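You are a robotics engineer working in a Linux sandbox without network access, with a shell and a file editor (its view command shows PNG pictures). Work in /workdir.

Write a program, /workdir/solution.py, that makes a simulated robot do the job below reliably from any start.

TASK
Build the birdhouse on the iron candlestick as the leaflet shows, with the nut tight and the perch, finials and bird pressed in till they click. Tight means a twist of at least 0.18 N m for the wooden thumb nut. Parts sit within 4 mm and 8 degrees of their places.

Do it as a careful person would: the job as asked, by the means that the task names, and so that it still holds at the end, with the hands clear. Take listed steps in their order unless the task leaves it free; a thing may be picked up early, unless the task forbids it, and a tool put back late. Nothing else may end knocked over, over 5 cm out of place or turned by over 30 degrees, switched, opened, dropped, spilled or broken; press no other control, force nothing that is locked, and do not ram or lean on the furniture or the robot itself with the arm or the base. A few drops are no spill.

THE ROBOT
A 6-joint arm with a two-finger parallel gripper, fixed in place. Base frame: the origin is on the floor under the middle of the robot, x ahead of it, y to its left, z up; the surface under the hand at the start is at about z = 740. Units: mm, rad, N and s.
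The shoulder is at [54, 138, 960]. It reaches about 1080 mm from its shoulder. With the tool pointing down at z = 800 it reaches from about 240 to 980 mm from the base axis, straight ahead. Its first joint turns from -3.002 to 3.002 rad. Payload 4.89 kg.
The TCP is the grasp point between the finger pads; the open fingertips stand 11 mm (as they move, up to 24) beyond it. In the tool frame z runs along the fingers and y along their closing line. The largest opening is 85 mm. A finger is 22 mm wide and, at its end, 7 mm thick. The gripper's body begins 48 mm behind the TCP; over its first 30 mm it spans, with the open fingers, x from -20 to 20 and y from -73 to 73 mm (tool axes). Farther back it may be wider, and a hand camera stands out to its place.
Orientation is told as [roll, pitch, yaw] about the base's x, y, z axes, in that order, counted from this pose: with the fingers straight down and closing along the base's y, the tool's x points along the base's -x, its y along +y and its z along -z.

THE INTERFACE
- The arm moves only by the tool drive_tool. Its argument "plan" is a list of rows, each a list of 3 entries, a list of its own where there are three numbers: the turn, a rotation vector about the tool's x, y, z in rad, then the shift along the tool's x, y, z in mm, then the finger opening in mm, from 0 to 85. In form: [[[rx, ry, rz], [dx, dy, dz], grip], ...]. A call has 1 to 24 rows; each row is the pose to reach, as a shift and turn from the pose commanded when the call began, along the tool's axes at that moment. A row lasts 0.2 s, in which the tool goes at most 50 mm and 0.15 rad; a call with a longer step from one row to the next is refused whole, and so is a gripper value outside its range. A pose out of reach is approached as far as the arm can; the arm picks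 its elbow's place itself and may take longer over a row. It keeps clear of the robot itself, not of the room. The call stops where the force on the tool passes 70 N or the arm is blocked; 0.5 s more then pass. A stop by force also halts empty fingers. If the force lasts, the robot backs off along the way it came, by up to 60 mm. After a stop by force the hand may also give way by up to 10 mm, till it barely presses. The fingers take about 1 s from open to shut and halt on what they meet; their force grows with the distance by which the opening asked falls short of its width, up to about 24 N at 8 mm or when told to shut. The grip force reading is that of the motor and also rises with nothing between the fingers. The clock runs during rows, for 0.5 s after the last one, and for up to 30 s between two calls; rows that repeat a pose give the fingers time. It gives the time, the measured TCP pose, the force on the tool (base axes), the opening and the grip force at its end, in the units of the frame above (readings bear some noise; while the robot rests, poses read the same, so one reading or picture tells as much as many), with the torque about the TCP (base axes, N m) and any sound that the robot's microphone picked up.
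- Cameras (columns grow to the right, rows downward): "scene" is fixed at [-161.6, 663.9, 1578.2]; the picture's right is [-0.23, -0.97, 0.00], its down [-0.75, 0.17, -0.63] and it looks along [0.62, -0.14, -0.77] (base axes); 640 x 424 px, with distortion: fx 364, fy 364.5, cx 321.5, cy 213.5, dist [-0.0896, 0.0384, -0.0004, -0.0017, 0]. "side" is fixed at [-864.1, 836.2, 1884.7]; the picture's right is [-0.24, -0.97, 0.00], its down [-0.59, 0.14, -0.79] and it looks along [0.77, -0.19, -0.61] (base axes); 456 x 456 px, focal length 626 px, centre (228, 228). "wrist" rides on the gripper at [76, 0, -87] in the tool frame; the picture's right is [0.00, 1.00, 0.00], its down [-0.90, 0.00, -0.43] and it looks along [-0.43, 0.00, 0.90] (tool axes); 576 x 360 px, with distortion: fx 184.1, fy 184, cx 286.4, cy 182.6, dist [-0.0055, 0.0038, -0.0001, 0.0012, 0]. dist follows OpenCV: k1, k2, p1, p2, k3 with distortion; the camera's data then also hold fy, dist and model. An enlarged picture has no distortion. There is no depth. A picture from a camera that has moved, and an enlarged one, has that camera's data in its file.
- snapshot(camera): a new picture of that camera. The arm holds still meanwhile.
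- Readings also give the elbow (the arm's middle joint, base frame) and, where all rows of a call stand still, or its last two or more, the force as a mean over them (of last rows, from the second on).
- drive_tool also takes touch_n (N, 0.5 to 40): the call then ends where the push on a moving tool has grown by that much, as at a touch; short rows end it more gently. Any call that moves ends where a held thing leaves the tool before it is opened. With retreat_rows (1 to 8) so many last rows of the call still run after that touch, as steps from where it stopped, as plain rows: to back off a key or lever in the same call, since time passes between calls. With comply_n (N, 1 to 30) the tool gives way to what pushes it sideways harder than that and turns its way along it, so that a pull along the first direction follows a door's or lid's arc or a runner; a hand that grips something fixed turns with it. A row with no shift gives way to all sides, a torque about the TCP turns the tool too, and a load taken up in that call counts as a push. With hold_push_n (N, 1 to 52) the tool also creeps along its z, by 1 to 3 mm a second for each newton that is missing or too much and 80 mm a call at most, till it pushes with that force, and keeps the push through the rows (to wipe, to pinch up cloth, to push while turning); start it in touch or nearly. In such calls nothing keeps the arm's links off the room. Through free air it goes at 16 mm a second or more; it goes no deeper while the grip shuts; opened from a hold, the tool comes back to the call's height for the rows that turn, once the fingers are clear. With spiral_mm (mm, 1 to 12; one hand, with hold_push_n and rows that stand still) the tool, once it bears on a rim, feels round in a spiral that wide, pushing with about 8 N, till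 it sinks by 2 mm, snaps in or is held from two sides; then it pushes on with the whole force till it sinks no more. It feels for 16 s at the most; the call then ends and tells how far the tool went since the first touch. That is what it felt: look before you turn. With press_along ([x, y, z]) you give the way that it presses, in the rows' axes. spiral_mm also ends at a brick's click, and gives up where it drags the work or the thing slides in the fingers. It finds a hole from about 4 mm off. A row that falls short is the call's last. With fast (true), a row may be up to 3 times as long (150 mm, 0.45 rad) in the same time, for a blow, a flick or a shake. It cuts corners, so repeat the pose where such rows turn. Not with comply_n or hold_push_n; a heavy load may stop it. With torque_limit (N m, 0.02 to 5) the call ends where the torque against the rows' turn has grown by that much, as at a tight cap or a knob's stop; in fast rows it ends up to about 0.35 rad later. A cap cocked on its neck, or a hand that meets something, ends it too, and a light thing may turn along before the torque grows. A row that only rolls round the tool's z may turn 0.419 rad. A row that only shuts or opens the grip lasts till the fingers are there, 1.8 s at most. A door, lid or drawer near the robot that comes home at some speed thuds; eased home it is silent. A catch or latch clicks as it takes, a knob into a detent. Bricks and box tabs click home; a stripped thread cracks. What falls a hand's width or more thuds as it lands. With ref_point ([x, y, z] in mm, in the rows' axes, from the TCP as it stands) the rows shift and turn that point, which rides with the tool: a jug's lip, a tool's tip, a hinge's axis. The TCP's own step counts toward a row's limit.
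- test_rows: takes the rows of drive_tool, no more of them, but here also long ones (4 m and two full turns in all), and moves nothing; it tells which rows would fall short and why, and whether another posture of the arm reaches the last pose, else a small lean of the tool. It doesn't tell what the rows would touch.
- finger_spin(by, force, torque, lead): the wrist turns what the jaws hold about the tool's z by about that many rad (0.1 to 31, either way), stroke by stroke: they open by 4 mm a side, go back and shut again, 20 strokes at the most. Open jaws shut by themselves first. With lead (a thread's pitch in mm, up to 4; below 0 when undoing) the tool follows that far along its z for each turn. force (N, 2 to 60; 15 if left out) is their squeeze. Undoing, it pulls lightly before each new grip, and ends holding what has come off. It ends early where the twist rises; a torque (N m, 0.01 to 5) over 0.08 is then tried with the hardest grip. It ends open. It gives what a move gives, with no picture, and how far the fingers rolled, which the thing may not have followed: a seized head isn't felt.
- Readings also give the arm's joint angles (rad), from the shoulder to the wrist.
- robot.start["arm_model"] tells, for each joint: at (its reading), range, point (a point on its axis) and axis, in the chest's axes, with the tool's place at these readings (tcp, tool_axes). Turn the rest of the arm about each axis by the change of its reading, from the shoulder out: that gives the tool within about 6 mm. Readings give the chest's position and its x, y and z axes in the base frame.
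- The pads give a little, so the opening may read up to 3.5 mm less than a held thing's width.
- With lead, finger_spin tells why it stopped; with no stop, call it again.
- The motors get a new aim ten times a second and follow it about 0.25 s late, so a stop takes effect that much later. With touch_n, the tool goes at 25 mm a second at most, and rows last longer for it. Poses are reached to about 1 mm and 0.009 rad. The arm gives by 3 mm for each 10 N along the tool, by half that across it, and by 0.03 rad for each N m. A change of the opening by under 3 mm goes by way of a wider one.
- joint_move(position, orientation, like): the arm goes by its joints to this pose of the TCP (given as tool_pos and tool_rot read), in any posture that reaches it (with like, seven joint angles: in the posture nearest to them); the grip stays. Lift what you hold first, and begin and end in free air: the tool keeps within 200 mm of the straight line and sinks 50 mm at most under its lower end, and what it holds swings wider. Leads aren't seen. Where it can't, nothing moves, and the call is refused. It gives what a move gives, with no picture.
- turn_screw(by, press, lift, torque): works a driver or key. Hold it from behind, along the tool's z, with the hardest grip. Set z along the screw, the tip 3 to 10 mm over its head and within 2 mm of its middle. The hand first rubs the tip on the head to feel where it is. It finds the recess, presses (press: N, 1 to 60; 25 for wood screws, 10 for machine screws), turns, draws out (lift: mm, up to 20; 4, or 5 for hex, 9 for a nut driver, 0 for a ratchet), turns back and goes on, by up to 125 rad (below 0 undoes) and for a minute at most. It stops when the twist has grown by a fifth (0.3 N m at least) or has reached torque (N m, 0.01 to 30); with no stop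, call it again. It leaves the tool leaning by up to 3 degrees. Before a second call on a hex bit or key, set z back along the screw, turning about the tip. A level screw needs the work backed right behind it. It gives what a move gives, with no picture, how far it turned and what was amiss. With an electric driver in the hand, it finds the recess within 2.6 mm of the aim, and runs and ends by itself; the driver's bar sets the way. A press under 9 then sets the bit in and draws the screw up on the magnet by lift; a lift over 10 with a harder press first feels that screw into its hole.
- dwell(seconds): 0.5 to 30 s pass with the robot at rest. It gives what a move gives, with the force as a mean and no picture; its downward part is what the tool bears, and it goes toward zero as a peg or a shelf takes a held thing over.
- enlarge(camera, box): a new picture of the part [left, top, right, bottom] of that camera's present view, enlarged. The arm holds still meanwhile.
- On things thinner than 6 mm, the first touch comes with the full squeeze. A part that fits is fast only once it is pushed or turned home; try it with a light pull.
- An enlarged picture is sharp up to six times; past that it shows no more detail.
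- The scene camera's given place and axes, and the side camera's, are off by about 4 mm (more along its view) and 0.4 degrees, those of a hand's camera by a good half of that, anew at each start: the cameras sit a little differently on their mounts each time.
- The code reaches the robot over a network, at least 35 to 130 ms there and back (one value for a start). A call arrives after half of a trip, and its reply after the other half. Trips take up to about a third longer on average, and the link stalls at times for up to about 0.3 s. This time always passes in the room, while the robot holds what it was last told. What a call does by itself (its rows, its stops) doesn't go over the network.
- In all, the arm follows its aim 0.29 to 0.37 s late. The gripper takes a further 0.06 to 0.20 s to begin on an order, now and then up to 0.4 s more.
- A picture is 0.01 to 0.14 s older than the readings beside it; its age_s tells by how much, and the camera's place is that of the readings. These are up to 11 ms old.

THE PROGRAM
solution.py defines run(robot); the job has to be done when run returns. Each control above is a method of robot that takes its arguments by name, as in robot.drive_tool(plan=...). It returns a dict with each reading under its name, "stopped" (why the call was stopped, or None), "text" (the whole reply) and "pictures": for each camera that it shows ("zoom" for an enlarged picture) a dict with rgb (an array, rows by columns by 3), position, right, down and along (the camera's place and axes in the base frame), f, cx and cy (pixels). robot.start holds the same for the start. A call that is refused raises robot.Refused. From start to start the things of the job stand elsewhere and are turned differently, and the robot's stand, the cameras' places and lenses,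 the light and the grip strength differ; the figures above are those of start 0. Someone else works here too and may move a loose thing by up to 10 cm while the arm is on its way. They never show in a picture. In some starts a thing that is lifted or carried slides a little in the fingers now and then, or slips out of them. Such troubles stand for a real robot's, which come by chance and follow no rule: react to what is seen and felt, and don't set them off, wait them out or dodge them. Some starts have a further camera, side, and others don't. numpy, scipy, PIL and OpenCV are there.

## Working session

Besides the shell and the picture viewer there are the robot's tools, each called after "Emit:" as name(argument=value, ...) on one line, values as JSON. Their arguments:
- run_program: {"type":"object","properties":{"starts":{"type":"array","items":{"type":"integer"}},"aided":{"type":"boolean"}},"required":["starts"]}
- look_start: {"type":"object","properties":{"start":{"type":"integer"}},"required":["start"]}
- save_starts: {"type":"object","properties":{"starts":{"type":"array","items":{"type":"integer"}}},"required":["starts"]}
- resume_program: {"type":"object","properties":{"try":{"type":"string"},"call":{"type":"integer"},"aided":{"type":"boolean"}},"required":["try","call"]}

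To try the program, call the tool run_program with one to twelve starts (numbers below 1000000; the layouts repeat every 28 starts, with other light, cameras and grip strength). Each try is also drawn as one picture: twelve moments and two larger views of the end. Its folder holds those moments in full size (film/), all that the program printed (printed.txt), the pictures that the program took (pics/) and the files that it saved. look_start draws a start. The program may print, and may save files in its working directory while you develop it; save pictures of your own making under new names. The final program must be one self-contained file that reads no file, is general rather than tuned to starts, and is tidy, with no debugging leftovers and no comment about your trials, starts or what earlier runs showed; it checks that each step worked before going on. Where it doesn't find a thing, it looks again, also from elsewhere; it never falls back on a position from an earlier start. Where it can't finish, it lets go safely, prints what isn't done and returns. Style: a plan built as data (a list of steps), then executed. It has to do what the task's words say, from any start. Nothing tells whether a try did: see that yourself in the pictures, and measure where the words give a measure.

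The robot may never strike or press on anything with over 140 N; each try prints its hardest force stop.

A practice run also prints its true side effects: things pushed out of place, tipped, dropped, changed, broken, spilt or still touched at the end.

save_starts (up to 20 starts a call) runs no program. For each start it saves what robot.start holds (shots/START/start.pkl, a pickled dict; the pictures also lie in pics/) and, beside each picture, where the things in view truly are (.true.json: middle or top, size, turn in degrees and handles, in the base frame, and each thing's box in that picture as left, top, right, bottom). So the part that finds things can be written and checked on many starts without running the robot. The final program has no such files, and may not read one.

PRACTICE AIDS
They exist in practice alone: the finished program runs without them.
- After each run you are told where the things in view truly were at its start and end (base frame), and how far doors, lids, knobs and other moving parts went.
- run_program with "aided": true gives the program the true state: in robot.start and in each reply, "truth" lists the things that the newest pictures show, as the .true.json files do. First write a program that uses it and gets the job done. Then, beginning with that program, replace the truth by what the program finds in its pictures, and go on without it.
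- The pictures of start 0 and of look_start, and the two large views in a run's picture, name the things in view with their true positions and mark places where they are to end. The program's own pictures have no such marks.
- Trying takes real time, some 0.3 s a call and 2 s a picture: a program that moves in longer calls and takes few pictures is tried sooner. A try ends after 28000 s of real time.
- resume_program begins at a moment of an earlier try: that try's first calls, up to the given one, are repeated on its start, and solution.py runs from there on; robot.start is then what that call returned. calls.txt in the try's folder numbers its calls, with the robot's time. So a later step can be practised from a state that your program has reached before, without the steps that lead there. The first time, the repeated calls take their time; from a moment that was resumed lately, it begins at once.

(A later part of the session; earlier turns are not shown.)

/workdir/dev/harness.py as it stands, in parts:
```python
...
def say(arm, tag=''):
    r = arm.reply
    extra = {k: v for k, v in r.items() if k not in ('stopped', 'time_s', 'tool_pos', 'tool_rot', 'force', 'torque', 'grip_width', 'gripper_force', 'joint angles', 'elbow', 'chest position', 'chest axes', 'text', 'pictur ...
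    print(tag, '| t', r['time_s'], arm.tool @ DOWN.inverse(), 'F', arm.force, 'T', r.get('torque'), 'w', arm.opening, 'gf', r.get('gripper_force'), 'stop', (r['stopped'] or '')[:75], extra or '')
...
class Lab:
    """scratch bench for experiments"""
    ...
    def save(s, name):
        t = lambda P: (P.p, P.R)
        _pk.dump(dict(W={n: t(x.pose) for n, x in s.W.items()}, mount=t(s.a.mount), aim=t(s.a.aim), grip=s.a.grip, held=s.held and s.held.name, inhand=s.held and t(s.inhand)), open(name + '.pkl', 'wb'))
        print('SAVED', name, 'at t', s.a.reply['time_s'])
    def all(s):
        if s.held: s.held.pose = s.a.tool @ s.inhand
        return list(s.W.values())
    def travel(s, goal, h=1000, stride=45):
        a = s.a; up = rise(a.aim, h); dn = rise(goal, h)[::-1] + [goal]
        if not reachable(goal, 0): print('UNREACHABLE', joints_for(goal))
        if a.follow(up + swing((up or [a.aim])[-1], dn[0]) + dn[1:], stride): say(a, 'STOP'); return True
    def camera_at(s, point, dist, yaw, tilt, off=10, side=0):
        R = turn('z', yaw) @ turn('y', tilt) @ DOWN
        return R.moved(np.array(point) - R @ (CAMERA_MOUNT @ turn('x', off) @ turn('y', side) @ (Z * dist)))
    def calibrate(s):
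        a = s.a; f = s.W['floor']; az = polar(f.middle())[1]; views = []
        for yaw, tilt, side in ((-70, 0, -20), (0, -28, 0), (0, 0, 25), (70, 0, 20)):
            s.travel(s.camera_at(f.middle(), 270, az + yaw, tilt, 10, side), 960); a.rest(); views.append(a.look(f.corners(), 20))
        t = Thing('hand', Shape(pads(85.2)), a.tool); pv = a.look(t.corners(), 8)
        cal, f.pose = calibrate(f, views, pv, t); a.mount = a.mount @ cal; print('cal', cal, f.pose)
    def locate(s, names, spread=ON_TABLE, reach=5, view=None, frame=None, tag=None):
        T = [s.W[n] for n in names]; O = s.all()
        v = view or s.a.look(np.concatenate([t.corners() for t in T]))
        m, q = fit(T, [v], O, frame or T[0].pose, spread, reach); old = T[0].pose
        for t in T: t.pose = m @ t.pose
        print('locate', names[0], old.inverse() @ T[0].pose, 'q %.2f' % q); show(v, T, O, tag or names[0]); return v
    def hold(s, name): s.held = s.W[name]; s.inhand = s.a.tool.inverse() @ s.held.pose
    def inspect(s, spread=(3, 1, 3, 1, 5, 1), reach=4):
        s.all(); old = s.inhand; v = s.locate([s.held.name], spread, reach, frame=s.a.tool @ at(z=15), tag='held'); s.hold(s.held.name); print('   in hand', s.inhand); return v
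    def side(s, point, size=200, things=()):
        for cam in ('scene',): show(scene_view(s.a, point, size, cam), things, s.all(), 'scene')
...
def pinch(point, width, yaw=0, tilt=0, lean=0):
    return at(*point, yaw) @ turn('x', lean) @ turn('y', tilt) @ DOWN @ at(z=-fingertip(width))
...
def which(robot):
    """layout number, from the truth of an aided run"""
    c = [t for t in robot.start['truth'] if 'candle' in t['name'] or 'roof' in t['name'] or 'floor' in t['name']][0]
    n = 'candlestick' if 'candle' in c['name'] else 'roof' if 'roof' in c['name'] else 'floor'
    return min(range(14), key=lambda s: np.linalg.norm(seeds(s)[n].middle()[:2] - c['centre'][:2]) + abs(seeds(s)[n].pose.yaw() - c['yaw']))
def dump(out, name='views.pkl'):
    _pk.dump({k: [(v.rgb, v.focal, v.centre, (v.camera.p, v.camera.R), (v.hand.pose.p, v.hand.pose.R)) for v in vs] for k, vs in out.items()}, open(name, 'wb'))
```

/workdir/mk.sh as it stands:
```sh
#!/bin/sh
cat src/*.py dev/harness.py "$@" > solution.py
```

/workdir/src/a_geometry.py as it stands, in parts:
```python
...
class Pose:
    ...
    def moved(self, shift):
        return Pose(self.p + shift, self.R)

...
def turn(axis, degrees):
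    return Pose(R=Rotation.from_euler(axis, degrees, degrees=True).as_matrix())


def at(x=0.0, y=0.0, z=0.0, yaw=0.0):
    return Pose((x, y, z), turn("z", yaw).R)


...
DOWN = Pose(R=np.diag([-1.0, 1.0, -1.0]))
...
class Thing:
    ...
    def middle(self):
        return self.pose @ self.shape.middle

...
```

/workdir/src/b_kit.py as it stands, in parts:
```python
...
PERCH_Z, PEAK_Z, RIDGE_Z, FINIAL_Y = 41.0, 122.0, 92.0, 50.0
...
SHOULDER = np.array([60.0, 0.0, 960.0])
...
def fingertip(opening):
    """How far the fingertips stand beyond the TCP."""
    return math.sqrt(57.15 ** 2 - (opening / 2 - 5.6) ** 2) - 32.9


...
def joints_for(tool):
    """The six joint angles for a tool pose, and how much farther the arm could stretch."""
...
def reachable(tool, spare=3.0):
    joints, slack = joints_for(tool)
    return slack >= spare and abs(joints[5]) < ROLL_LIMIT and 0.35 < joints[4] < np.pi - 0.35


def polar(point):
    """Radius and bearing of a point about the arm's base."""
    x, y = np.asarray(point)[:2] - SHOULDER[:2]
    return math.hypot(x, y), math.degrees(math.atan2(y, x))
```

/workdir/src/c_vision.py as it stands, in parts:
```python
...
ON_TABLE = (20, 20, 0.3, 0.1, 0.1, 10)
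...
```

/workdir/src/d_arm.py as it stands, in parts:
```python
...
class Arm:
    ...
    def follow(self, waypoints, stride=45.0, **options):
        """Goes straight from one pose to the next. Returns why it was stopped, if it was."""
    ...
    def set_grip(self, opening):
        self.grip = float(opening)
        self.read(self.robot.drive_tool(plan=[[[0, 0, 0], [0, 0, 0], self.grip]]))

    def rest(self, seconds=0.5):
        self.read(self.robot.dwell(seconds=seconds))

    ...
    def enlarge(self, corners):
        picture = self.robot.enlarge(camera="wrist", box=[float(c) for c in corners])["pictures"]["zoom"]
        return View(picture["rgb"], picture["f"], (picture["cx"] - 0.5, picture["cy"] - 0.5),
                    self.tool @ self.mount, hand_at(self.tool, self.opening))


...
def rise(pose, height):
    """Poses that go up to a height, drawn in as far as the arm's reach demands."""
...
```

Emit:
run_program(starts=[0,1,2,3,4,5], aided=true)

```text
start 0: the program ran to its end; ended at 180 s after 97 calls; force stops 0; side effects: none; picture: runs/016_start0/film.png
truly, at the start (base frame, mm): iron candlestick middle [453.0, 491.0, 787.0], turned -29.0 degrees; birdhouse floor middle [267.0, 565.0, 753.0], turned -39.0 degrees; plain back gable middle [273.0, 825.0, 815.0], turned -49.0 degrees; front gable middle [367.0, 716.0, 816.0], turned -49.0 degrees; side wall middle [606.0, 518.0, 784.0], turned -41.0 degrees; side wall middle [688.0, 448.0, 784.0], turned -41.0 degrees; birdhouse roof middle [501.0, 308.0, 786.0], turned -132.0 degrees; fence picket middle [688.0, 313.0, 773.0], turned -42.0 degrees; fence picket middle [722.0, 350.0, 773.0], turned -42.0 degrees; fence picket middle [756.0, 387.0, 773.0], turned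 -42.0 degrees; fence picket middle [724.0, 281.0, 773.0], turned -42.0 degrees; fence picket middle [757.0, 317.0, 773.0], turned -42.0 degrees; fence picket middle [791.0, 354.0, 773.0], turned -42.0 degrees; wooden thumb nut middle [498.0, 632.0, 749.0], turned -141.0 degrees; pine perch middle [103.0, 710.0, 777.0], turned -72.0 degrees; ridge finial middle [179.0, 735.0, 774.0], turned -72.0 degrees
truly, at the end (base frame, mm): iron candlestick middle [453.0, 491.0, 787.0], turned -29.0 degrees; birdhouse floor middle [265.0, 564.0, 753.0], turned -39.0 degrees; plain back gable middle [273.0, 825.0, 815.0], turned -49.0 degrees; front gable middle [367.0, 716.0, 816.0], turned -49.0 degrees; side wall middle [606.0, 519.0, 784.0], turned -41.0 degrees; side wall middle [688.0, 448.0, 784.0], turned -41.0 degrees; birdhouse roof middle [501.0, 307.0, 786.0], turned -132.0 degrees; fence picket middle [689.0, 313.0, 773.0], turned -42.0 degrees; fence picket middle [722.0, 350.0, 773.0], turned -42.0 degrees; fence picket middle [756.0, 387.0, 773.0], turned -42.0 degrees; fence picket middle [725.0, 281.0, 773.0], turned -42.0 degrees; fence picket middle [759.0, 318.0, 773.0], turned -42.0 degrees; fence picket middle [791.0, 355.0, 773.0], turned -42.0 degrees; wooden thumb nut middle [497.0, 632.0, 749.0], turned -140.0 degrees; pine perch middle [104.0, 710.0, 777.0], turned -72.0 degrees; ridge finial middle [180.0, 735.0, 774.0], turned -72.0 degrees
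floor w39.9 gf23.6 t10.9: LOST in 25 z+24 w20.5  None
nut w33.9 gf24.0 t21.1: back at -0.6
picket 1 w5.9 gf22.9 t41.7: back at 0.1
picket 2 w6.2 gf22.5 t58.0: back at -1.1
roof w19.3 gf23.6 t74.5: back at -0.2
wall 1 w6.2 gf22.6 t91.2: back at 0.4
finial 1 w16.9 gf23.7 t114.5: back at -0.3
nut w34.1 gf24.3 t132.4: back at -0.1
picket 4 w6.4 gf22.7 t153.9: back at 9.9
roof w18.9 gf24.0 t170.4: back at -0.0
layout 0 real 258.4647250175476 robot 180.4

start 1: the program ran to its end; ended at 205 s after 110 calls; force stops 0; side effects: none; picture: runs/016_start1/film.png
truly, at the start (base frame, mm): iron candlestick middle [611.0, 650.0, 787.0], turned -165.0 degrees; birdhouse floor middle [347.0, 629.0, 753.0], turned 142.0 degrees; plain back gable middle [429.0, 924.0, 815.0], turned -29.0 degrees; front gable middle [555.0, 853.0, 816.0], turned -29.0 degrees; side wall middle [792.0, 530.0, 784.0], turned -32.0 degrees; side wall middle [884.0, 473.0, 784.0], turned -32.0 degrees; birdhouse roof middle [667.0, 387.0, 786.0], turned 34.0 degrees; fence picket middle [685.0, 239.0, 773.0], turned -53.0 degrees; fence picket middle [725.0, 269.0, 773.0], turned -53.0 degrees; fence picket middle [765.0, 299.0, 773.0], turned -53.0 degrees; fence picket middle [714.0, 201.0, 773.0], turned -53.0 degrees; fence picket middle [754.0, 231.0, 773.0], turned -53.0 degrees; fence picket middle [794.0, 261.0, 773.0], turned -53.0 degrees; wooden thumb nut middle [469.0, 463.0, 749.0], turned -168.0 degrees; pine perch middle [227.0, 820.0, 777.0], turned -54.0 degrees; ridge finial middle [292.0, 867.0, 774.0], turned -54.0 degrees
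truly, at the end (base frame, mm): iron candlestick middle [611.0, 650.0, 787.0], turned -165.0 degrees; birdhouse floor middle [347.0, 628.0, 753.0], turned 142.0 degrees; plain back gable middle [429.0, 924.0, 815.0], turned -29.0 degrees; front gable middle [555.0, 853.0, 816.0], turned -29.0 degrees; side wall middle [792.0, 530.0, 784.0], turned -32.0 degrees; side wall middle [884.0, 473.0, 784.0], turned -32.0 degrees; birdhouse roof middle [668.0, 387.0, 786.0], turned 34.0 degrees; fence picket middle [686.0, 238.0, 773.0], turned -53.0 degrees; fence picket middle [725.0, 269.0, 773.0], turned -53.0 degrees; fence picket middle [765.0, 299.0, 773.0], turned -53.0 degrees; fence picket middle [714.0, 201.0, 773.0], turned -53.0 degrees; fence picket middle [755.0, 231.0, 773.0], turned -53.0 degrees; fence picket middle [794.0, 261.0, 773.0], turned -53.0 degrees; wooden thumb nut middle [468.0, 463.0, 749.0], turned -168.0 degrees; pine perch middle [227.0, 820.0, 777.0], turned -54.0 degrees; ridge finial middle [292.0, 867.0, 774.0], turned -54.0 degrees
floor w40.1 gf28.2 t11.2: back at -0.4
nut w34.0 gf28.2 t28.4: back at 0.3
picket 1 w5.9 gf27.7 t47.8: back at 0.6
picket 2 w6.0 gf26.8 t63.5: back at 0.8
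roof w18.7 gf28.7 t79.5: back at -0.5
wall 1 w6.0 gf27.7 t97.1: back at 0.2
finial 1 w16.9 gf28.2 t120.8: back at -0.4
floor w40.2 gf29.2 t141.7: back at 0.5
nut w34.0 gf27.9 t159.2: back at -0.7
picket 4 w5.8 gf27.4 t177.0: back at 0.0
roof w18.9 gf28.5 t194.9: back at 0.1
layout 1 real 299.30989718437195 robot 204.9

start 2: the program ran to its end; ended at 223 s after 117 calls; force stops 0; side effects: none; picture: runs/016_start2/film.png
truly, at the start (base frame, mm): iron candlestick middle [633.0, 570.0, 787.0], turned -56.0 degrees; birdhouse floor middle [389.0, 611.0, 753.0], turned 31.0 degrees; plain back gable middle [420.0, 837.0, 815.0], turned -42.0 degrees; front gable middle [527.0, 741.0, 816.0], turned -42.0 degrees; side wall middle [770.0, 459.0, 784.0], turned -44.0 degrees; side wall middle [847.0, 383.0, 784.0], turned -44.0 degrees; birdhouse roof middle [610.0, 321.0, 786.0], turned 144.0 degrees; fence picket middle [686.0, 163.0, 773.0], turned -23.0 degrees; fence picket middle [706.0, 209.0, 773.0], turned -23.0 degrees; fence picket middle [726.0, 255.0, 773.0], turned -23.0 degrees; fence picket middle [730.0, 144.0, 773.0], turned -23.0 degrees; fence picket middle [750.0, 190.0, 773.0], turned -23.0 degrees; fence picket middle [770.0, 236.0, 773.0], turned -23.0 degrees; wooden thumb nut middle [481.0, 486.0, 749.0], turned -117.0 degrees; pine perch middle [237.0, 738.0, 777.0], turned -31.0 degrees; ridge finial middle [278.0, 807.0, 774.0], turned -31.0 degrees
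truly, at the end (base frame, mm): iron candlestick middle [633.0, 570.0, 787.0], turned -56.0 degrees; birdhouse floor middle [388.0, 612.0, 753.0], turned 31.0 degrees; plain back gable middle [420.0, 837.0, 815.0], turned -42.0 degrees; front gable middle [527.0, 741.0, 816.0], turned -42.0 degrees; side wall middle [770.0, 458.0, 784.0], turned -44.0 degrees; side wall middle [847.0, 383.0, 784.0], turned -44.0 degrees; birdhouse roof middle [610.0, 321.0, 786.0], turned 144.0 degrees; fence picket middle [686.0, 163.0, 773.0], turned -23.0 degrees; fence picket middle [706.0, 209.0, 773.0], turned -23.0 degrees; fence picket middle [726.0, 255.0, 773.0], turned -23.0 degrees; fence picket middle [730.0, 145.0, 773.0], turned -23.0 degrees; fence picket middle [751.0, 190.0, 773.0], turned -23.0 degrees; fence picket middle [770.0, 236.0, 773.0], turned -23.0 degrees; wooden thumb nut middle [481.0, 487.0, 749.0], turned -117.0 degrees; pine perch middle [237.0, 738.0, 777.0], turned -31.0 degrees; ridge finial middle [278.0, 807.0, 774.0], turned -31.0 degrees
floor w40.0 gf37.2 t14.2: back at 0.8
nut w33.9 gf37.8 t33.6: back at -0.2
picket 1 w5.8 gf36.1 t54.0: back at -0.3
picket 2 w6.0 gf36.3 t69.8: back at -0.4
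roof w18.8 gf38.3 t89.6: back at 0.2
wall 1 w6.0 gf36.4 t108.5: back at -0.3
finial 1 w16.8 gf37.8 t135.4: back at 0.1
floor w39.9 gf37.8 t151.8: back at -0.1
nut w34.1 gf37.5 t171.8: back at -0.0
picket 4 w5.9 gf36.8 t192.5: back at 0.3
roof w19.0 gf38.1 t212.7: back at -0.5
layout 2 real 311.87076568603516 robot 222.6

start 3: the program ran to its end; ended at 230 s after 117 calls; force stops 0; side effects: none; picture: runs/016_start3/film.png
truly, at the start (base frame, mm): iron candlestick middle [470.0, 623.0, 787.0], turned -134.0 degrees; birdhouse floor middle [241.0, 640.0, 753.0], turned -53.0 degrees; plain back gable middle [366.0, 923.0, 815.0], turned -20.0 degrees; front gable middle [501.0, 874.0, 816.0], turned -20.0 degrees; side wall middle [652.0, 560.0, 784.0], turned -54.0 degrees; side wall middle [715.0, 472.0, 784.0], turned -54.0 degrees; birdhouse roof middle [522.0, 390.0, 786.0], turned -154.0 degrees; fence picket middle [585.0, 260.0, 773.0], turned -40.0 degrees; fence picket middle [617.0, 298.0, 773.0], turned -40.0 degrees; fence picket middle [649.0, 337.0, 773.0], turned -40.0 degrees; fence picket middle [622.0, 229.0, 773.0], turned -40.0 degrees; fence picket middle [654.0, 268.0, 773.0], turned -40.0 degrees; fence picket middle [686.0, 306.0, 773.0], turned -40.0 degrees; wooden thumb nut middle [354.0, 421.0, 749.0], turned -8.0 degrees; pine perch middle [166.0, 844.0, 777.0], turned -38.0 degrees; ridge finial middle [214.0, 907.0, 774.0], turned -38.0 degrees
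truly, at the end (base frame, mm): iron candlestick middle [470.0, 623.0, 787.0], turned -134.0 degrees; birdhouse floor middle [240.0, 639.0, 753.0], turned -53.0 degrees; plain back gable middle [366.0, 923.0, 815.0], turned -20.0 degrees; front gable middle [501.0, 874.0, 816.0], turned -20.0 degrees; side wall middle [652.0, 560.0, 784.0], turned -54.0 degrees; side wall middle [715.0, 472.0, 784.0], turned -54.0 degrees; birdhouse roof middle [523.0, 391.0, 786.0], turned -154.0 degrees; fence picket middle [586.0, 259.0, 773.0], turned -40.0 degrees; fence picket middle [617.0, 298.0, 773.0], turned -40.0 degrees; fence picket middle [649.0, 337.0, 773.0], turned -40.0 degrees; fence picket middle [622.0, 229.0, 773.0], turned -40.0 degrees; fence picket middle [653.0, 268.0, 773.0], turned -40.0 degrees; fence picket middle [686.0, 306.0, 773.0], turned -40.0 degrees; wooden thumb nut middle [353.0, 422.0, 749.0], turned -8.0 degrees; pine perch middle [166.0, 843.0, 777.0], turned -37.0 degrees; ridge finial middle [214.0, 907.0, 774.0], turned -37.0 degrees
floor w39.9 gf44.5 t11.0: back at 0.2
nut w33.9 gf44.5 t28.6: back at 0.4
picket 1 w6.0 gf43.1 t51.1: back at 0.2
picket 2 w5.7 gf43.9 t67.0: back at -0.6
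roof w18.9 gf44.6 t92.5: back at 0.3
wall 1 w5.9 gf43.4 t113.6: back at 11.5
finial 1 w16.7 gf45.0 t140.3: back at 11.0
floor w40.1 gf44.4 t159.1: back at 0.8
nut w33.9 gf45.0 t178.1: back at 0.3
picket 4 w5.9 gf43.0 t200.1: back at -0.5
roof w19.2 gf44.7 t220.2: back at 3.8
layout 3 real 323.9436182975769 robot 229.4

start 4: the program ran to its end; ended at 223 s after 113 calls; force stops 0; side effects: none; picture: runs/016_start4/film.png
truly, at the start (base frame, mm): iron candlestick middle [543.0, 617.0, 787.0], turned -58.0 degrees; birdhouse floor middle [281.0, 634.0, 753.0], turned 135.0 degrees; plain back gable middle [279.0, 884.0, 815.0], turned -41.0 degrees; front gable middle [388.0, 791.0, 816.0], turned -41.0 degrees; side wall middle [685.0, 521.0, 784.0], turned -36.0 degrees; side wall middle [772.0, 457.0, 784.0], turned -36.0 degrees; birdhouse roof middle [594.0, 391.0, 786.0], turned -9.0 degrees; fence picket middle [670.0, 281.0, 773.0], turned -47.0 degrees; fence picket middle [707.0, 315.0, 773.0], turned -47.0 degrees; fence picket middle [743.0, 349.0, 773.0], turned -47.0 degrees; fence picket middle [702.0, 246.0, 773.0], turned -47.0 degrees; fence picket middle [739.0, 280.0, 773.0], turned -47.0 degrees; fence picket middle [776.0, 314.0, 773.0], turned -47.0 degrees; wooden thumb nut middle [462.0, 308.0, 749.0], turned 6.0 degrees; pine perch middle [95.0, 768.0, 777.0], turned -65.0 degrees; ridge finial middle [168.0, 803.0, 774.0], turned -65.0 degrees
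truly, at the end (base frame, mm): iron candlestick middle [543.0, 617.0, 787.0], turned -58.0 degrees; birdhouse floor middle [282.0, 635.0, 753.0], turned 135.0 degrees; plain back gable middle [279.0, 884.0, 815.0], turned -41.0 degrees; front gable middle [388.0, 791.0, 816.0], turned -41.0 degrees; side wall middle [682.0, 518.0, 784.0], turned -36.0 degrees; side wall middle [772.0, 457.0, 784.0], turned -36.0 degrees; birdhouse roof middle [594.0, 392.0, 786.0], turned -9.0 degrees; fence picket middle [670.0, 280.0, 773.0], turned -47.0 degrees; fence picket middle [707.0, 315.0, 773.0], turned -47.0 degrees; fence picket middle [743.0, 349.0, 773.0], turned -47.0 degrees; fence picket middle [703.0, 246.0, 773.0], turned -47.0 degrees; fence picket middle [739.0, 280.0, 773.0], turned -47.0 degrees; fence picket middle [776.0, 314.0, 773.0], turned -47.0 degrees; wooden thumb nut middle [548.0, 283.0, 749.0], turned 6.0 degrees; pine perch middle [95.0, 768.0, 777.0], turned -65.0 degrees; ridge finial middle [168.0, 803.0, 774.0], turned -65.0 degrees
floor w40.2 gf31.5 t12.4: back at -0.3
nut w33.8 gf31.6 t31.0: back at -0.9
picket 1 w6.0 gf30.6 t48.8: back at -0.6
picket 2 w5.9 gf29.9 t65.1: back at -0.3
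roof w18.5 gf31.9 t88.5: back at -0.1
wall 1 w5.9 gf30.9 t108.7: back at 0.5
finial 1 w16.9 gf31.9 t132.5: back at -0.2
floor w40.3 gf32.1 t153.1: back at -0.6
nut w0.0 gf24.8 t172.9: back at -1.2
picket 4 w5.8 gf30.6 t192.9: back at 0.2
roof w18.8 gf31.5 t213.1: back at -0.3
layout 4 real 295.66412568092346 robot 223.1

start 5: the program ran to its end; ended at 221 s after 114 calls; force stops 0; side effects: none; picture: runs/016_start5/film.png
truly, at the start (base frame, mm): iron candlestick middle [475.0, 669.0, 787.0], turned -45.0 degrees; birdhouse floor middle [321.0, 766.0, 753.0], turned -140.0 degrees; plain back gable middle [368.0, 934.0, 815.0], turned -44.0 degrees; front gable middle [471.0, 833.0, 816.0], turned -44.0 degrees; side wall middle [648.0, 687.0, 784.0], turned -39.0 degrees; side wall middle [733.0, 620.0, 784.0], turned -39.0 degrees; birdhouse roof middle [582.0, 520.0, 786.0], turned 133.0 degrees; fence picket middle [602.0, 354.0, 773.0], turned -54.0 degrees; fence picket middle [643.0, 384.0, 773.0], turned -54.0 degrees; fence picket middle [683.0, 413.0, 773.0], turned -54.0 degrees; fence picket middle [631.0, 315.0, 773.0], turned -54.0 degrees; fence picket middle [671.0, 345.0, 773.0], turned -54.0 degrees; fence picket middle [711.0, 375.0, 773.0], turned -54.0 degrees; wooden thumb nut middle [184.0, 709.0, 749.0], turned 51.0 degrees; pine perch middle [108.0, 875.0, 777.0], turned -76.0 degrees; ridge finial middle [185.0, 895.0, 774.0], turned -76.0 degrees
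truly, at the end (base frame, mm): iron candlestick middle [475.0, 669.0, 787.0], turned -45.0 degrees; birdhouse floor middle [321.0, 767.0, 753.0], turned -140.0 degrees; plain back gable middle [368.0, 934.0, 815.0], turned -44.0 degrees; front gable middle [471.0, 833.0, 816.0], turned -44.0 degrees; side wall middle [649.0, 687.0, 784.0], turned -39.0 degrees; side wall middle [733.0, 620.0, 784.0], turned -39.0 degrees; birdhouse roof middle [581.0, 521.0, 786.0], turned 133.0 degrees; fence picket middle [603.0, 352.0, 773.0], turned -54.0 degrees; fence picket middle [643.0, 383.0, 773.0], turned -54.0 degrees; fence picket middle [683.0, 413.0, 773.0], turned -53.0 degrees; fence picket middle [632.0, 314.0, 773.0], turned -54.0 degrees; fence picket middle [671.0, 345.0, 773.0], turned -53.0 degrees; fence picket middle [712.0, 374.0, 773.0], turned -53.0 degrees; wooden thumb nut middle [184.0, 709.0, 749.0], turned 50.0 degrees; pine perch middle [108.0, 875.0, 777.0], turned -75.0 degrees; ridge finial middle [119.0, 828.0, 774.0], turned -75.0 degrees
floor w40.0 gf21.9 t12.8: back at 0.0
nut w34.0 gf21.9 t32.7: back at -0.4
picket 1 w6.1 gf20.3 t54.3: back at 9.1
picket 2 w5.9 gf20.9 t69.7: back at -0.1
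roof w18.9 gf22.0 t90.8: back at -0.1
wall 1 w5.9 gf20.6 t108.8: back at -0.6
finial 1 w17.0 gf21.9 t133.9: back at -0.0
floor w39.8 gf22.0 t151.5: back at 0.8
nut w34.0 gf22.0 t170.6: back at 0.2
picket 4 w6.3 gf20.7 t190.2: back at 9.0
roof w18.9 gf22.0 t210.7: back at 0.5
layout 5 real 291.7632403373718 robot 220.5
```

```bash
cd /workdir && cat > dev/e7.py <<'EOF'
def run(robot):
    S=which(robot); L=Lab(robot,S); a=L.a; W=L.W
    c=robot.start['pictures']['scene']; p=np.array(c['position']); al=np.array(c['along']); az=polar(p+al*(740-p[2])/al[2])[1]
    L.travel(L.camera_at(SHOULDER*[1,1,0]+turn('z',az)@[780,0,740],600,az,-20,15),1100); a.rest()
    dump({'tiles':[a.enlarge([x,y,x+192,y+120]) for y in(0,120) for x in(0,192,384)]})
    L.calibrate(); L.save('cal')
    rack=['gable rack','front gable','back gable']; R=W['gable rack']
    for n,d,light in(('front gable',7,False),('back gable',13,True)):
        t=W[n]
        for lean in range(0,50):
            gs=[pinch((0,0,PEAK_Z),12,y,0,lean*(1 if y==0 else -1))@at(z=(d-6*math.tan(math.radians(lean)))*math.cos(math.radians(lean))+12*math.sin(math.radians(lean))*0) for y in(0,180)]
            gs=[at(z=-d/2)@at(0,0,PEAK_Z)@turn('x',lean)@at(z=-(d/2*math.cos(math.radians(lean))-6*math.sin(math.radians(lean))),yaw=y)@DOWN@at(z=-fingertip(13)) for y in(0,180)]
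            g=min(gs,key=lambda g:abs(joints_for(t.pose@g)[0][5]))
            if reachable((t.pose@g).moved(Z*14)): break
        G=t.pose@g; w=12*math.cos(math.radians(lean))+d*math.sin(math.radians(lean)); print(n,'lean',lean,'w',w)
        a.grip=40; L.travel(rise(G,G.p[2]+70)[-1],1000); a.rest(); L.locate(rack,ON_TABLE,6); L.locate([n],(1,1,.3,2,.3,1),2)
        G=t.pose@g; a.follow(rise(G,G.p[2]+50)[::-1]+[G],15); a.set_grip(w-1.5 if light else 0); say(a,'closed'); L.hold(n); L.side(t.middle(),220)
        a.follow([G.moved(Z*14)],4); a.rest(); say(a,'lifted'); L.side(t.middle(),220); L.inspect((3,3,3,10,4,2),8)
        if not light:
            a.rest(4); say(a,'wait'); L.inspect((3,3,3,10,4,2),4); a.follow([G],3,touch_n=4); say(a,'back'); L.all(); L.held=None; a.set_grip(40); a.follow(rise(G,G.p[2]+50),15)
        else:
            a.follow(rise(a.aim,a.aim.p[2]+30),5); a.set_grip(0); a.rest(); say(a,'firm'); L.side(t.middle(),220); L.inspect((3,3,3,15,4,2),15)
EOF
./mk.sh dev/e7.py
```

```text
(no output)
```

Emit:
run_program(starts=[7,10,1], aided=true)

```text
start 7: the program ran to its end; ended at 64 s after 53 calls; force stops 0; side effects: none; picture: runs/017_start7/film.png
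truly, at the start (base frame, mm): iron candlestick middle [433.0, 551.0, 787.0], turned 19.0 degrees; birdhouse floor middle [366.0, 749.0, 753.0], turned -137.0 degrees; plain back gable middle [365.0, 983.0, 815.0], turned -36.0 degrees; front gable middle [482.0, 898.0, 816.0], turned -36.0 degrees; side wall middle [708.0, 622.0, 784.0], turned -45.0 degrees; side wall middle [784.0, 545.0, 784.0], turned -45.0 degrees; birdhouse roof middle [627.0, 495.0, 786.0], turned -128.0 degrees; fence picket middle [672.0, 344.0, 773.0], turned -36.0 degrees; fence picket middle [702.0, 384.0, 773.0], turned -36.0 degrees; fence picket middle [731.0, 424.0, 773.0], turned -36.0 degrees; fence picket middle [711.0, 315.0, 773.0], turned -36.0 degrees; fence picket middle [740.0, 356.0, 773.0], turned -36.0 degrees; fence picket middle [770.0, 396.0, 773.0], turned -36.0 degrees; wooden thumb nut middle [166.0, 748.0, 749.0], turned -42.0 degrees; pine perch middle [206.0, 839.0, 777.0], turned -32.0 degrees; ridge finial middle [247.0, 907.0, 774.0], turned -32.0 degrees
truly, at the end (base frame, mm): iron candlestick middle [433.0, 551.0, 787.0], turned 19.0 degrees; birdhouse floor middle [366.0, 749.0, 753.0], turned -137.0 degrees; plain back gable middle [365.0, 983.0, 815.0], turned -36.0 degrees; front gable middle [482.0, 899.0, 816.0], turned -36.0 degrees; side wall middle [708.0, 622.0, 784.0], turned -45.0 degrees; side wall middle [784.0, 545.0, 784.0], turned -45.0 degrees; birdhouse roof middle [627.0, 495.0, 786.0], turned -128.0 degrees; fence picket middle [672.0, 344.0, 773.0], turned -36.0 degrees; fence picket middle [702.0, 384.0, 773.0], turned -36.0 degrees; fence picket middle [731.0, 424.0, 773.0], turned -36.0 degrees; fence picket middle [711.0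, 315.0, 773.0], turned -36.0 degrees; fence picket middle [740.0, 356.0, 773.0], turned -36.0 degrees; fence picket middle [770.0, 396.0, 773.0], turned -36.0 degrees; wooden thumb nut middle [166.0, 748.0, 749.0], turned -42.0 degrees; pine perch middle [206.0, 839.0, 777.0], turned -32.0 degrees; ridge finial middle [247.0, 907.0, 774.0], turned -32.0 degrees
cal <[ 0.9   1.21 -4.23] [ 0.02 -0.16  0.06]> <[380.9  732.79 752.32] [  -0.04   -0.03 -136.83]>
SAVED cal at t 27.1
front gable lean 20 w 13.670452452710581
locate gable rack <[-0.71  0.05 -0.17] [0.07 0.   0.02]> q 0.63
locate front gable <[-0.26  0.07 -0.12] [ 0.01  0.14 -0.07]> q 0.67
closed | t 35.8 <[474.6 889.9 900.5] [-20.11   0.11 144.04]> F [ 0.5 -0.2 -0.8] T [0.06, -0.01, -0.01] w 11.9 gf 34.8 stop  {'mean force': [0.35, 0.15, 0.32]}
lifted | t 38.6 <[474.4 890.  913.9] [-20.     0.11 143.98]> F [ 0.5 -0.4 -1. ] T [0.04, 0.01, 0.01] w 11.9 gf 35.0 stop  {'mean force': [0.28, -0.3, -0.66]}
locate front gable <[ 0.33 -0.46 -0.55] [-0.17 -0.29  0.07]> q 0.81
   in hand <[  0.01  41.03 135.51] [159.8    0.03   0.01]>
wait | t 43.5 <[474.4 890.  913.9] [-20.     0.11 143.98]> F [ 0.5  0.3 -0.3] T [-0.03, 0.01, -0.02] w 11.9 gf 34.5 stop  {'mean force': [0.0, -0.09, -0.72]}
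locate front gable <[ 0.03 -0.08 -0.02] [-0.03  0.   -0.01]> q 0.79
   in hand <[  0.04  41.11 135.5 ] [159.77   0.04   0.02]>
back | t 45.4 <[475.4 889.6 900.7] [-20.4   -0.06 143.98]> F [ 0.6 -0.4  0. ] T [0.01, -0.02, -0.02] w 11.9 gf 34.7 stop  
back gable lean 30 w 16.892304845413264
locate gable rack <[0.77 0.2  0.01] [-0.03 -0.02  0.12]> q 0.61
locate back gable <[-0.6   0.15 -0.07] [ 0.16  0.04 -0.24]> q 0.77
closed | t 56.2 <[356.5 971.4 894.9] [-30.31  -0.29 143.98]> F [ 1.1 -0.2  0. ] T [0.03, -0.02, 0.05] w 15.4 gf 0.1 stop  {'mean force': [0.18, -0.09, -0.2]}
lifted | t 59.0 <[356.5 972.4 907.9] [-30.31  -0.29 143.98]> F [-0.3 -0.2  0.7] T [0.0, 0.01, -0.02] w 15.4 gf 0.1 stop  {'mean force': [0.01, 0.01, 0.28]}
locate back gable <[ 1.87 -4.09 -2.18] [ 0.54  0.14 -0.66]> q 0.58
   in hand <[  2.36  62.4  122.61] [150.43   0.48   0.58]>
firm | t 63.7 <[354.8 968.7 936.7] [-30.48   0.23 143.98]> F [-0.1  0.2 -0.1] T [-0.01, 0.02, 0.0] w 0.0 gf 28.3 stop  {'mean force': [0.11, -0.35, 0.0]}
locate back gable <[ 0.6  -2.72 -1.52] [-0.24  0.62 -1.7 ]> q 0.44
   in hand <[  2.92  65.52 122.58] [150.22   0.78   2.36]>

start 10: the program ran to its end; ended at 68 s after 55 calls; force stops 0; side effects: none; picture: runs/017_start10/film.png
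truly, at the start (base frame, mm): iron candlestick middle [606.0, 618.0, 787.0], turned -76.0 degrees; birdhouse floor middle [344.0, 593.0, 753.0], turned -63.0 degrees; plain back gable middle [389.0, 893.0, 815.0], turned -26.0 degrees; front gable middle [518.0, 831.0, 816.0], turned -26.0 degrees; side wall middle [762.0, 556.0, 784.0], turned -46.0 degrees; side wall middle [836.0, 478.0, 784.0], turned -46.0 degrees; birdhouse roof middle [542.0, 334.0, 786.0], turned -45.0 degrees; fence picket middle [626.0, 208.0, 773.0], turned -42.0 degrees; fence picket middle [660.0, 245.0, 773.0], turned -42.0 degrees; fence picket middle [694.0, 282.0, 773.0], turned -42.0 degrees; fence picket middle [662.0, 175.0, 773.0], turned -42.0 degrees; fence picket middle [695.0, 212.0, 773.0], turned -42.0 degrees; fence picket middle [729.0, 249.0, 773.0], turned -42.0 degrees; wooden thumb nut middle [531.0, 482.0, 749.0], turned 120.0 degrees; pine perch middle [181.0, 709.0, 777.0], turned -40.0 degrees; ridge finial middle [232.0, 771.0, 774.0], turned -40.0 degrees
truly, at the end (base frame, mm): iron candlestick middle [606.0, 618.0, 787.0], turned -76.0 degrees; birdhouse floor middle [344.0, 593.0, 753.0], turned -63.0 degrees; plain back gable middle [361.0, 835.0, 762.0], turned -26.0 degrees; front gable middle [518.0, 830.0, 816.0], turned -26.0 degrees; side wall middle [762.0, 556.0, 784.0], turned -46.0 degrees; side wall middle [836.0, 478.0, 784.0], turned -46.0 degrees; birdhouse roof middle [542.0, 334.0, 786.0], turned -45.0 degrees; fence picket middle [626.0, 208.0, 773.0], turned -42.0 degrees; fence picket middle [660.0, 245.0, 773.0], turned -42.0 degrees; fence picket middle [694.0, 282.0, 773.0], turned -42.0 degrees; fence picket middle [662.0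, 175.0, 773.0], turned -42.0 degrees; fence picket middle [695.0, 212.0, 773.0], turned -42.0 degrees; fence picket middle [729.0, 249.0, 773.0], turned -42.0 degrees; wooden thumb nut middle [531.0, 482.0, 749.0], turned 120.0 degrees; pine perch middle [181.0, 709.0, 777.0], turned -40.0 degrees; ridge finial middle [232.0, 771.0, 774.0], turned -40.0 degrees
cal <[-3.4  -1.39 -3.47] [ 0.05 -0.19 -0.2 ]> <[363.67 602.92 752.39] [ -0.09   0.01 -63.03]>
SAVED cal at t 27.5
front gable lean 10 w 13.033230279815008
locate gable rack <[-0.12  0.25 -0.09] [ 0.07 -0.    0.27]> q 0.65
locate front gable <[ 0.04 -0.15 -0.1 ] [-0.05  0.08  0.17]> q 0.70
closed | t 40.7 <[515.5 825.4 900.6] [ 10.03   0.   -25.38]> F [ 0.2  0.1 -0.6] T [0.03, -0.03, -0.02] w 12.4 gf 33.3 stop  {'mean force': [0.05, -0.05, -0.13]}
lifted | t 43.4 <[515.5 825.7 914. ] [ 10.03   0.   -25.38]> F [-0.7  0.6  0.9] T [0.0, -0.04, -0.02] w 12.4 gf 33.8 stop  {'mean force': [-0.07, -0.27, -0.44]}
locate front gable <[ 0.33  0.16 -0.17] [-0.07  0.    0.04]> q 0.63
   in hand <[ -0.52 -20.81 139.46] [ 169.92   -0.06 -179.84]>
wait | t 48.2 <[515.5 825.7 914. ] [ 10.03   0.   -25.38]> F [-0.3  0.8 -0.6] T [0.02, 0.0, 0.01] w 12.4 gf 33.8 stop  {'mean force': [0.15, 0.01, -0.53]}
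locate front gable <[0.01 0.19 0.05] [ 0.09  0.01 -0.  ]> q 0.65
   in hand <[ -0.54 -20.62 139.45] [ 170.01   -0.07 -179.84]>
back | t 50.2 <[515.4 824.3 900.5] [ 10.03   0.   -25.38]> F [ 0.5 -0.5  1.3] T [-0.03, 0.02, -0.04] w 12.4 gf 33.8 stop  
back gable lean 10 w 14.07511934581659
locate gable rack <[ 0.24  0.05 -0.18] [0.02 0.   0.02]> q 0.78
locate back gable <[-0.14 -0.13 -0.04] [-0.05  0.07  0.06]> q 0.67
closed | t 60.7 <[385.9 887.7 893.7] [  9.97   0.   -25.9 ]> F [ 0.5  0.1 -0.2] T [-0.02, 0.0, -0.02] w 13.3 gf 2.8 stop  {'mean force': [0.05, -0.05, 0.09]}
lifted | t 63.4 <[386.6 888.1 907.1] [  9.97   0.   -25.9 ]> F [-0.1 -0.3 -1.3] T [0.03, -0.03, 0.03] w 12.5 gf 0.1 stop  {'mean force': [0.06, -0.21, -0.04]}
locate back gable <[-1.85 -3.92 -0.56] [-2.22  1.17  0.09]> q 0.37
   in hand <[  1.81 -23.41 132.51] [167.84  -1.28 179.89]>
firm | t 68.2 <[383.8 881.2 937.8] [  9.97   0.   -25.9 ]> F [ 1.3  0.  -0.1] T [0.01, 0.01, 0.0] w 0.2 gf 26.1 stop  {'mean force': [0.05, -0.15, 0.21]}
locate back gable <[-2.31  5.57  0.33] [ 2.7   1.07 -0.13]> q 0.42
   in hand <[  4.15 -17.9  133.31] [ 170.53   -2.3  -179.76]>

start 1: the program ran to its end; ended at 70 s after 55 calls; force stops 0; side effects: none; picture: runs/017_start1/film.png
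truly, at the start (base frame, mm): iron candlestick middle [611.0, 650.0, 787.0], turned -165.0 degrees; birdhouse floor middle [347.0, 629.0, 753.0], turned 142.0 degrees; plain back gable middle [429.0, 924.0, 815.0], turned -29.0 degrees; front gable middle [555.0, 853.0, 816.0], turned -29.0 degrees; side wall middle [792.0, 530.0, 784.0], turned -32.0 degrees; side wall middle [884.0, 473.0, 784.0], turned -32.0 degrees; birdhouse roof middle [667.0, 387.0, 786.0], turned 34.0 degrees; fence picket middle [685.0, 239.0, 773.0], turned -53.0 degrees; fence picket middle [725.0, 269.0, 773.0], turned -53.0 degrees; fence picket middle [765.0, 299.0, 773.0], turned -53.0 degrees; fence picket middle [714.0, 201.0, 773.0], turned -53.0 degrees; fence picket middle [754.0, 231.0, 773.0], turned -53.0 degrees; fence picket middle [794.0, 261.0, 773.0], turned -53.0 degrees; wooden thumb nut middle [469.0, 463.0, 749.0], turned -168.0 degrees; pine perch middle [227.0, 820.0, 777.0], turned -54.0 degrees; ridge finial middle [292.0, 867.0, 774.0], turned -54.0 degrees
truly, at the end (base frame, mm): iron candlestick middle [611.0, 650.0, 787.0], turned -165.0 degrees; birdhouse floor middle [347.0, 629.0, 753.0], turned 142.0 degrees; plain back gable middle [429.0, 924.0, 815.0], turned -30.0 degrees; front gable middle [554.0, 854.0, 816.0], turned -30.0 degrees; side wall middle [792.0, 530.0, 784.0], turned -32.0 degrees; side wall middle [884.0, 473.0, 784.0], turned -32.0 degrees; birdhouse roof middle [667.0, 387.0, 786.0], turned 34.0 degrees; fence picket middle [685.0, 239.0, 773.0], turned -53.0 degrees; fence picket middle [725.0, 269.0, 773.0], turned -53.0 degrees; fence picket middle [765.0, 299.0, 773.0], turned -53.0 degrees; fence picket middle [714.0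, 201.0, 773.0], turned -53.0 degrees; fence picket middle [754.0, 231.0, 773.0], turned -53.0 degrees; fence picket middle [794.0, 261.0, 773.0], turned -53.0 degrees; wooden thumb nut middle [469.0, 463.0, 749.0], turned -168.0 degrees; pine perch middle [227.0, 820.0, 777.0], turned -54.0 degrees; ridge finial middle [292.0, 867.0, 774.0], turned -54.0 degrees
cal <[ 1.39  1.19 -1.96] [-0.19 -0.08  0.23]> <[333.33 612.08 752.05] [ -0.04  -0.04 141.48]>
SAVED cal at t 24.6
front gable lean 18 w 13.575797156166473
locate gable rack <[-0.07  0.18 -0.13] [ 0.09  0.01 -0.75]> q 0.61
locate front gable <[ 0.2  -0.11 -0.18] [-0.06  0.08  0.29]> q 0.71
closed | t 37.8 <[550.5 843.2 899.4] [ 18.11   0.11 -29.16]> F [ 0.9 -0.6  0.9] T [-0.01, 0.01, -0.03] w 12.6 gf 28.8 stop  {'mean force': [0.16, -0.2, -0.04]}
lifted | t 40.5 <[550.5 844.7 914.1] [ 17.99   0.11 -29.22]> F [-0.5  0.3 -1.5] T [0.0, 0.01, -0.01] w 12.6 gf 29.0 stop  {'mean force': [-0.12, 0.14, -0.77]}
locate front gable <[ 0.16  0.41 -0.49] [ 0.58 -0.03  0.05]> q 0.83
   in hand <[  0.59 -35.72 135.83] [ 162.52    0.13 -179.79]>
wait | t 45.3 <[550.5 844.7 914.1] [ 17.99   0.11 -29.22]> F [ 0.3 -0.7 -1.6] T [0.0, 0.0, -0.01] w 12.6 gf 28.7 stop  {'mean force': [-0.08, 0.12, -0.57]}
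locate front gable <[-0.04  0.25 -0.01] [0.12 0.02 0.01]> q 0.83
   in hand <[  0.63 -35.48 135.91] [ 162.64    0.11 -179.79]>
back | t 47.2 <[549.6 844.3 900. ] [ 17.99   0.11 -29.68]> F [-0.8 -1.  -1.1] T [-0.03, 0.02, 0.0] w 12.6 gf 28.6 stop  
back gable lean 20 w 15.722573312664593
locate gable rack <[ 0.09 -0.34 -0.04] [-0.04 -0.02  0.57]> q 0.57
locate back gable <[-0.39  0.21 -0.16] [ 0.07  0.12 -0.47]> q 0.75
closed | t 62.5 <[423.8 915.2 893.4] [-19.77   0.   150.23]> F [ 0.1  0.3 -1. ] T [0.0, -0.01, 0.03] w 14.9 gf 0.1 stop  {'mean force': [-0.02, -0.13, -0.12]}
lifted | t 65.2 <[423.9 915.3 907.7] [-19.88   0.   150.23]> F [ 0.3 -0.1  0.1] T [0.01, 0.03, -0.01] w 14.9 gf 0.0 stop  {'mean force': [0.14, -0.07, 0.17]}
locate back gable <[ 1.37 -3.11 -0.31] [ 0.19  0.14 -0.5 ]> q 0.51
   in hand <[  1.48  41.23 127.64] [160.54  -0.1    0.44]>
firm | t 70.0 <[422.2 909.5 937.4] [-19.88   0.   150.69]> F [-0.1 -1.2  0.6] T [0.02, -0.02, 0.01] w 0.3 gf 23.0 stop  {'mean force': [-0.16, 0.04, 0.1]}
locate back gable <[ 0.89  0.11 -1.54] [ 1.13  0.98 -0.05]> q 0.45
   in hand <[  2.37  41.64 129.13] [161.67  -1.     0.81]>
```

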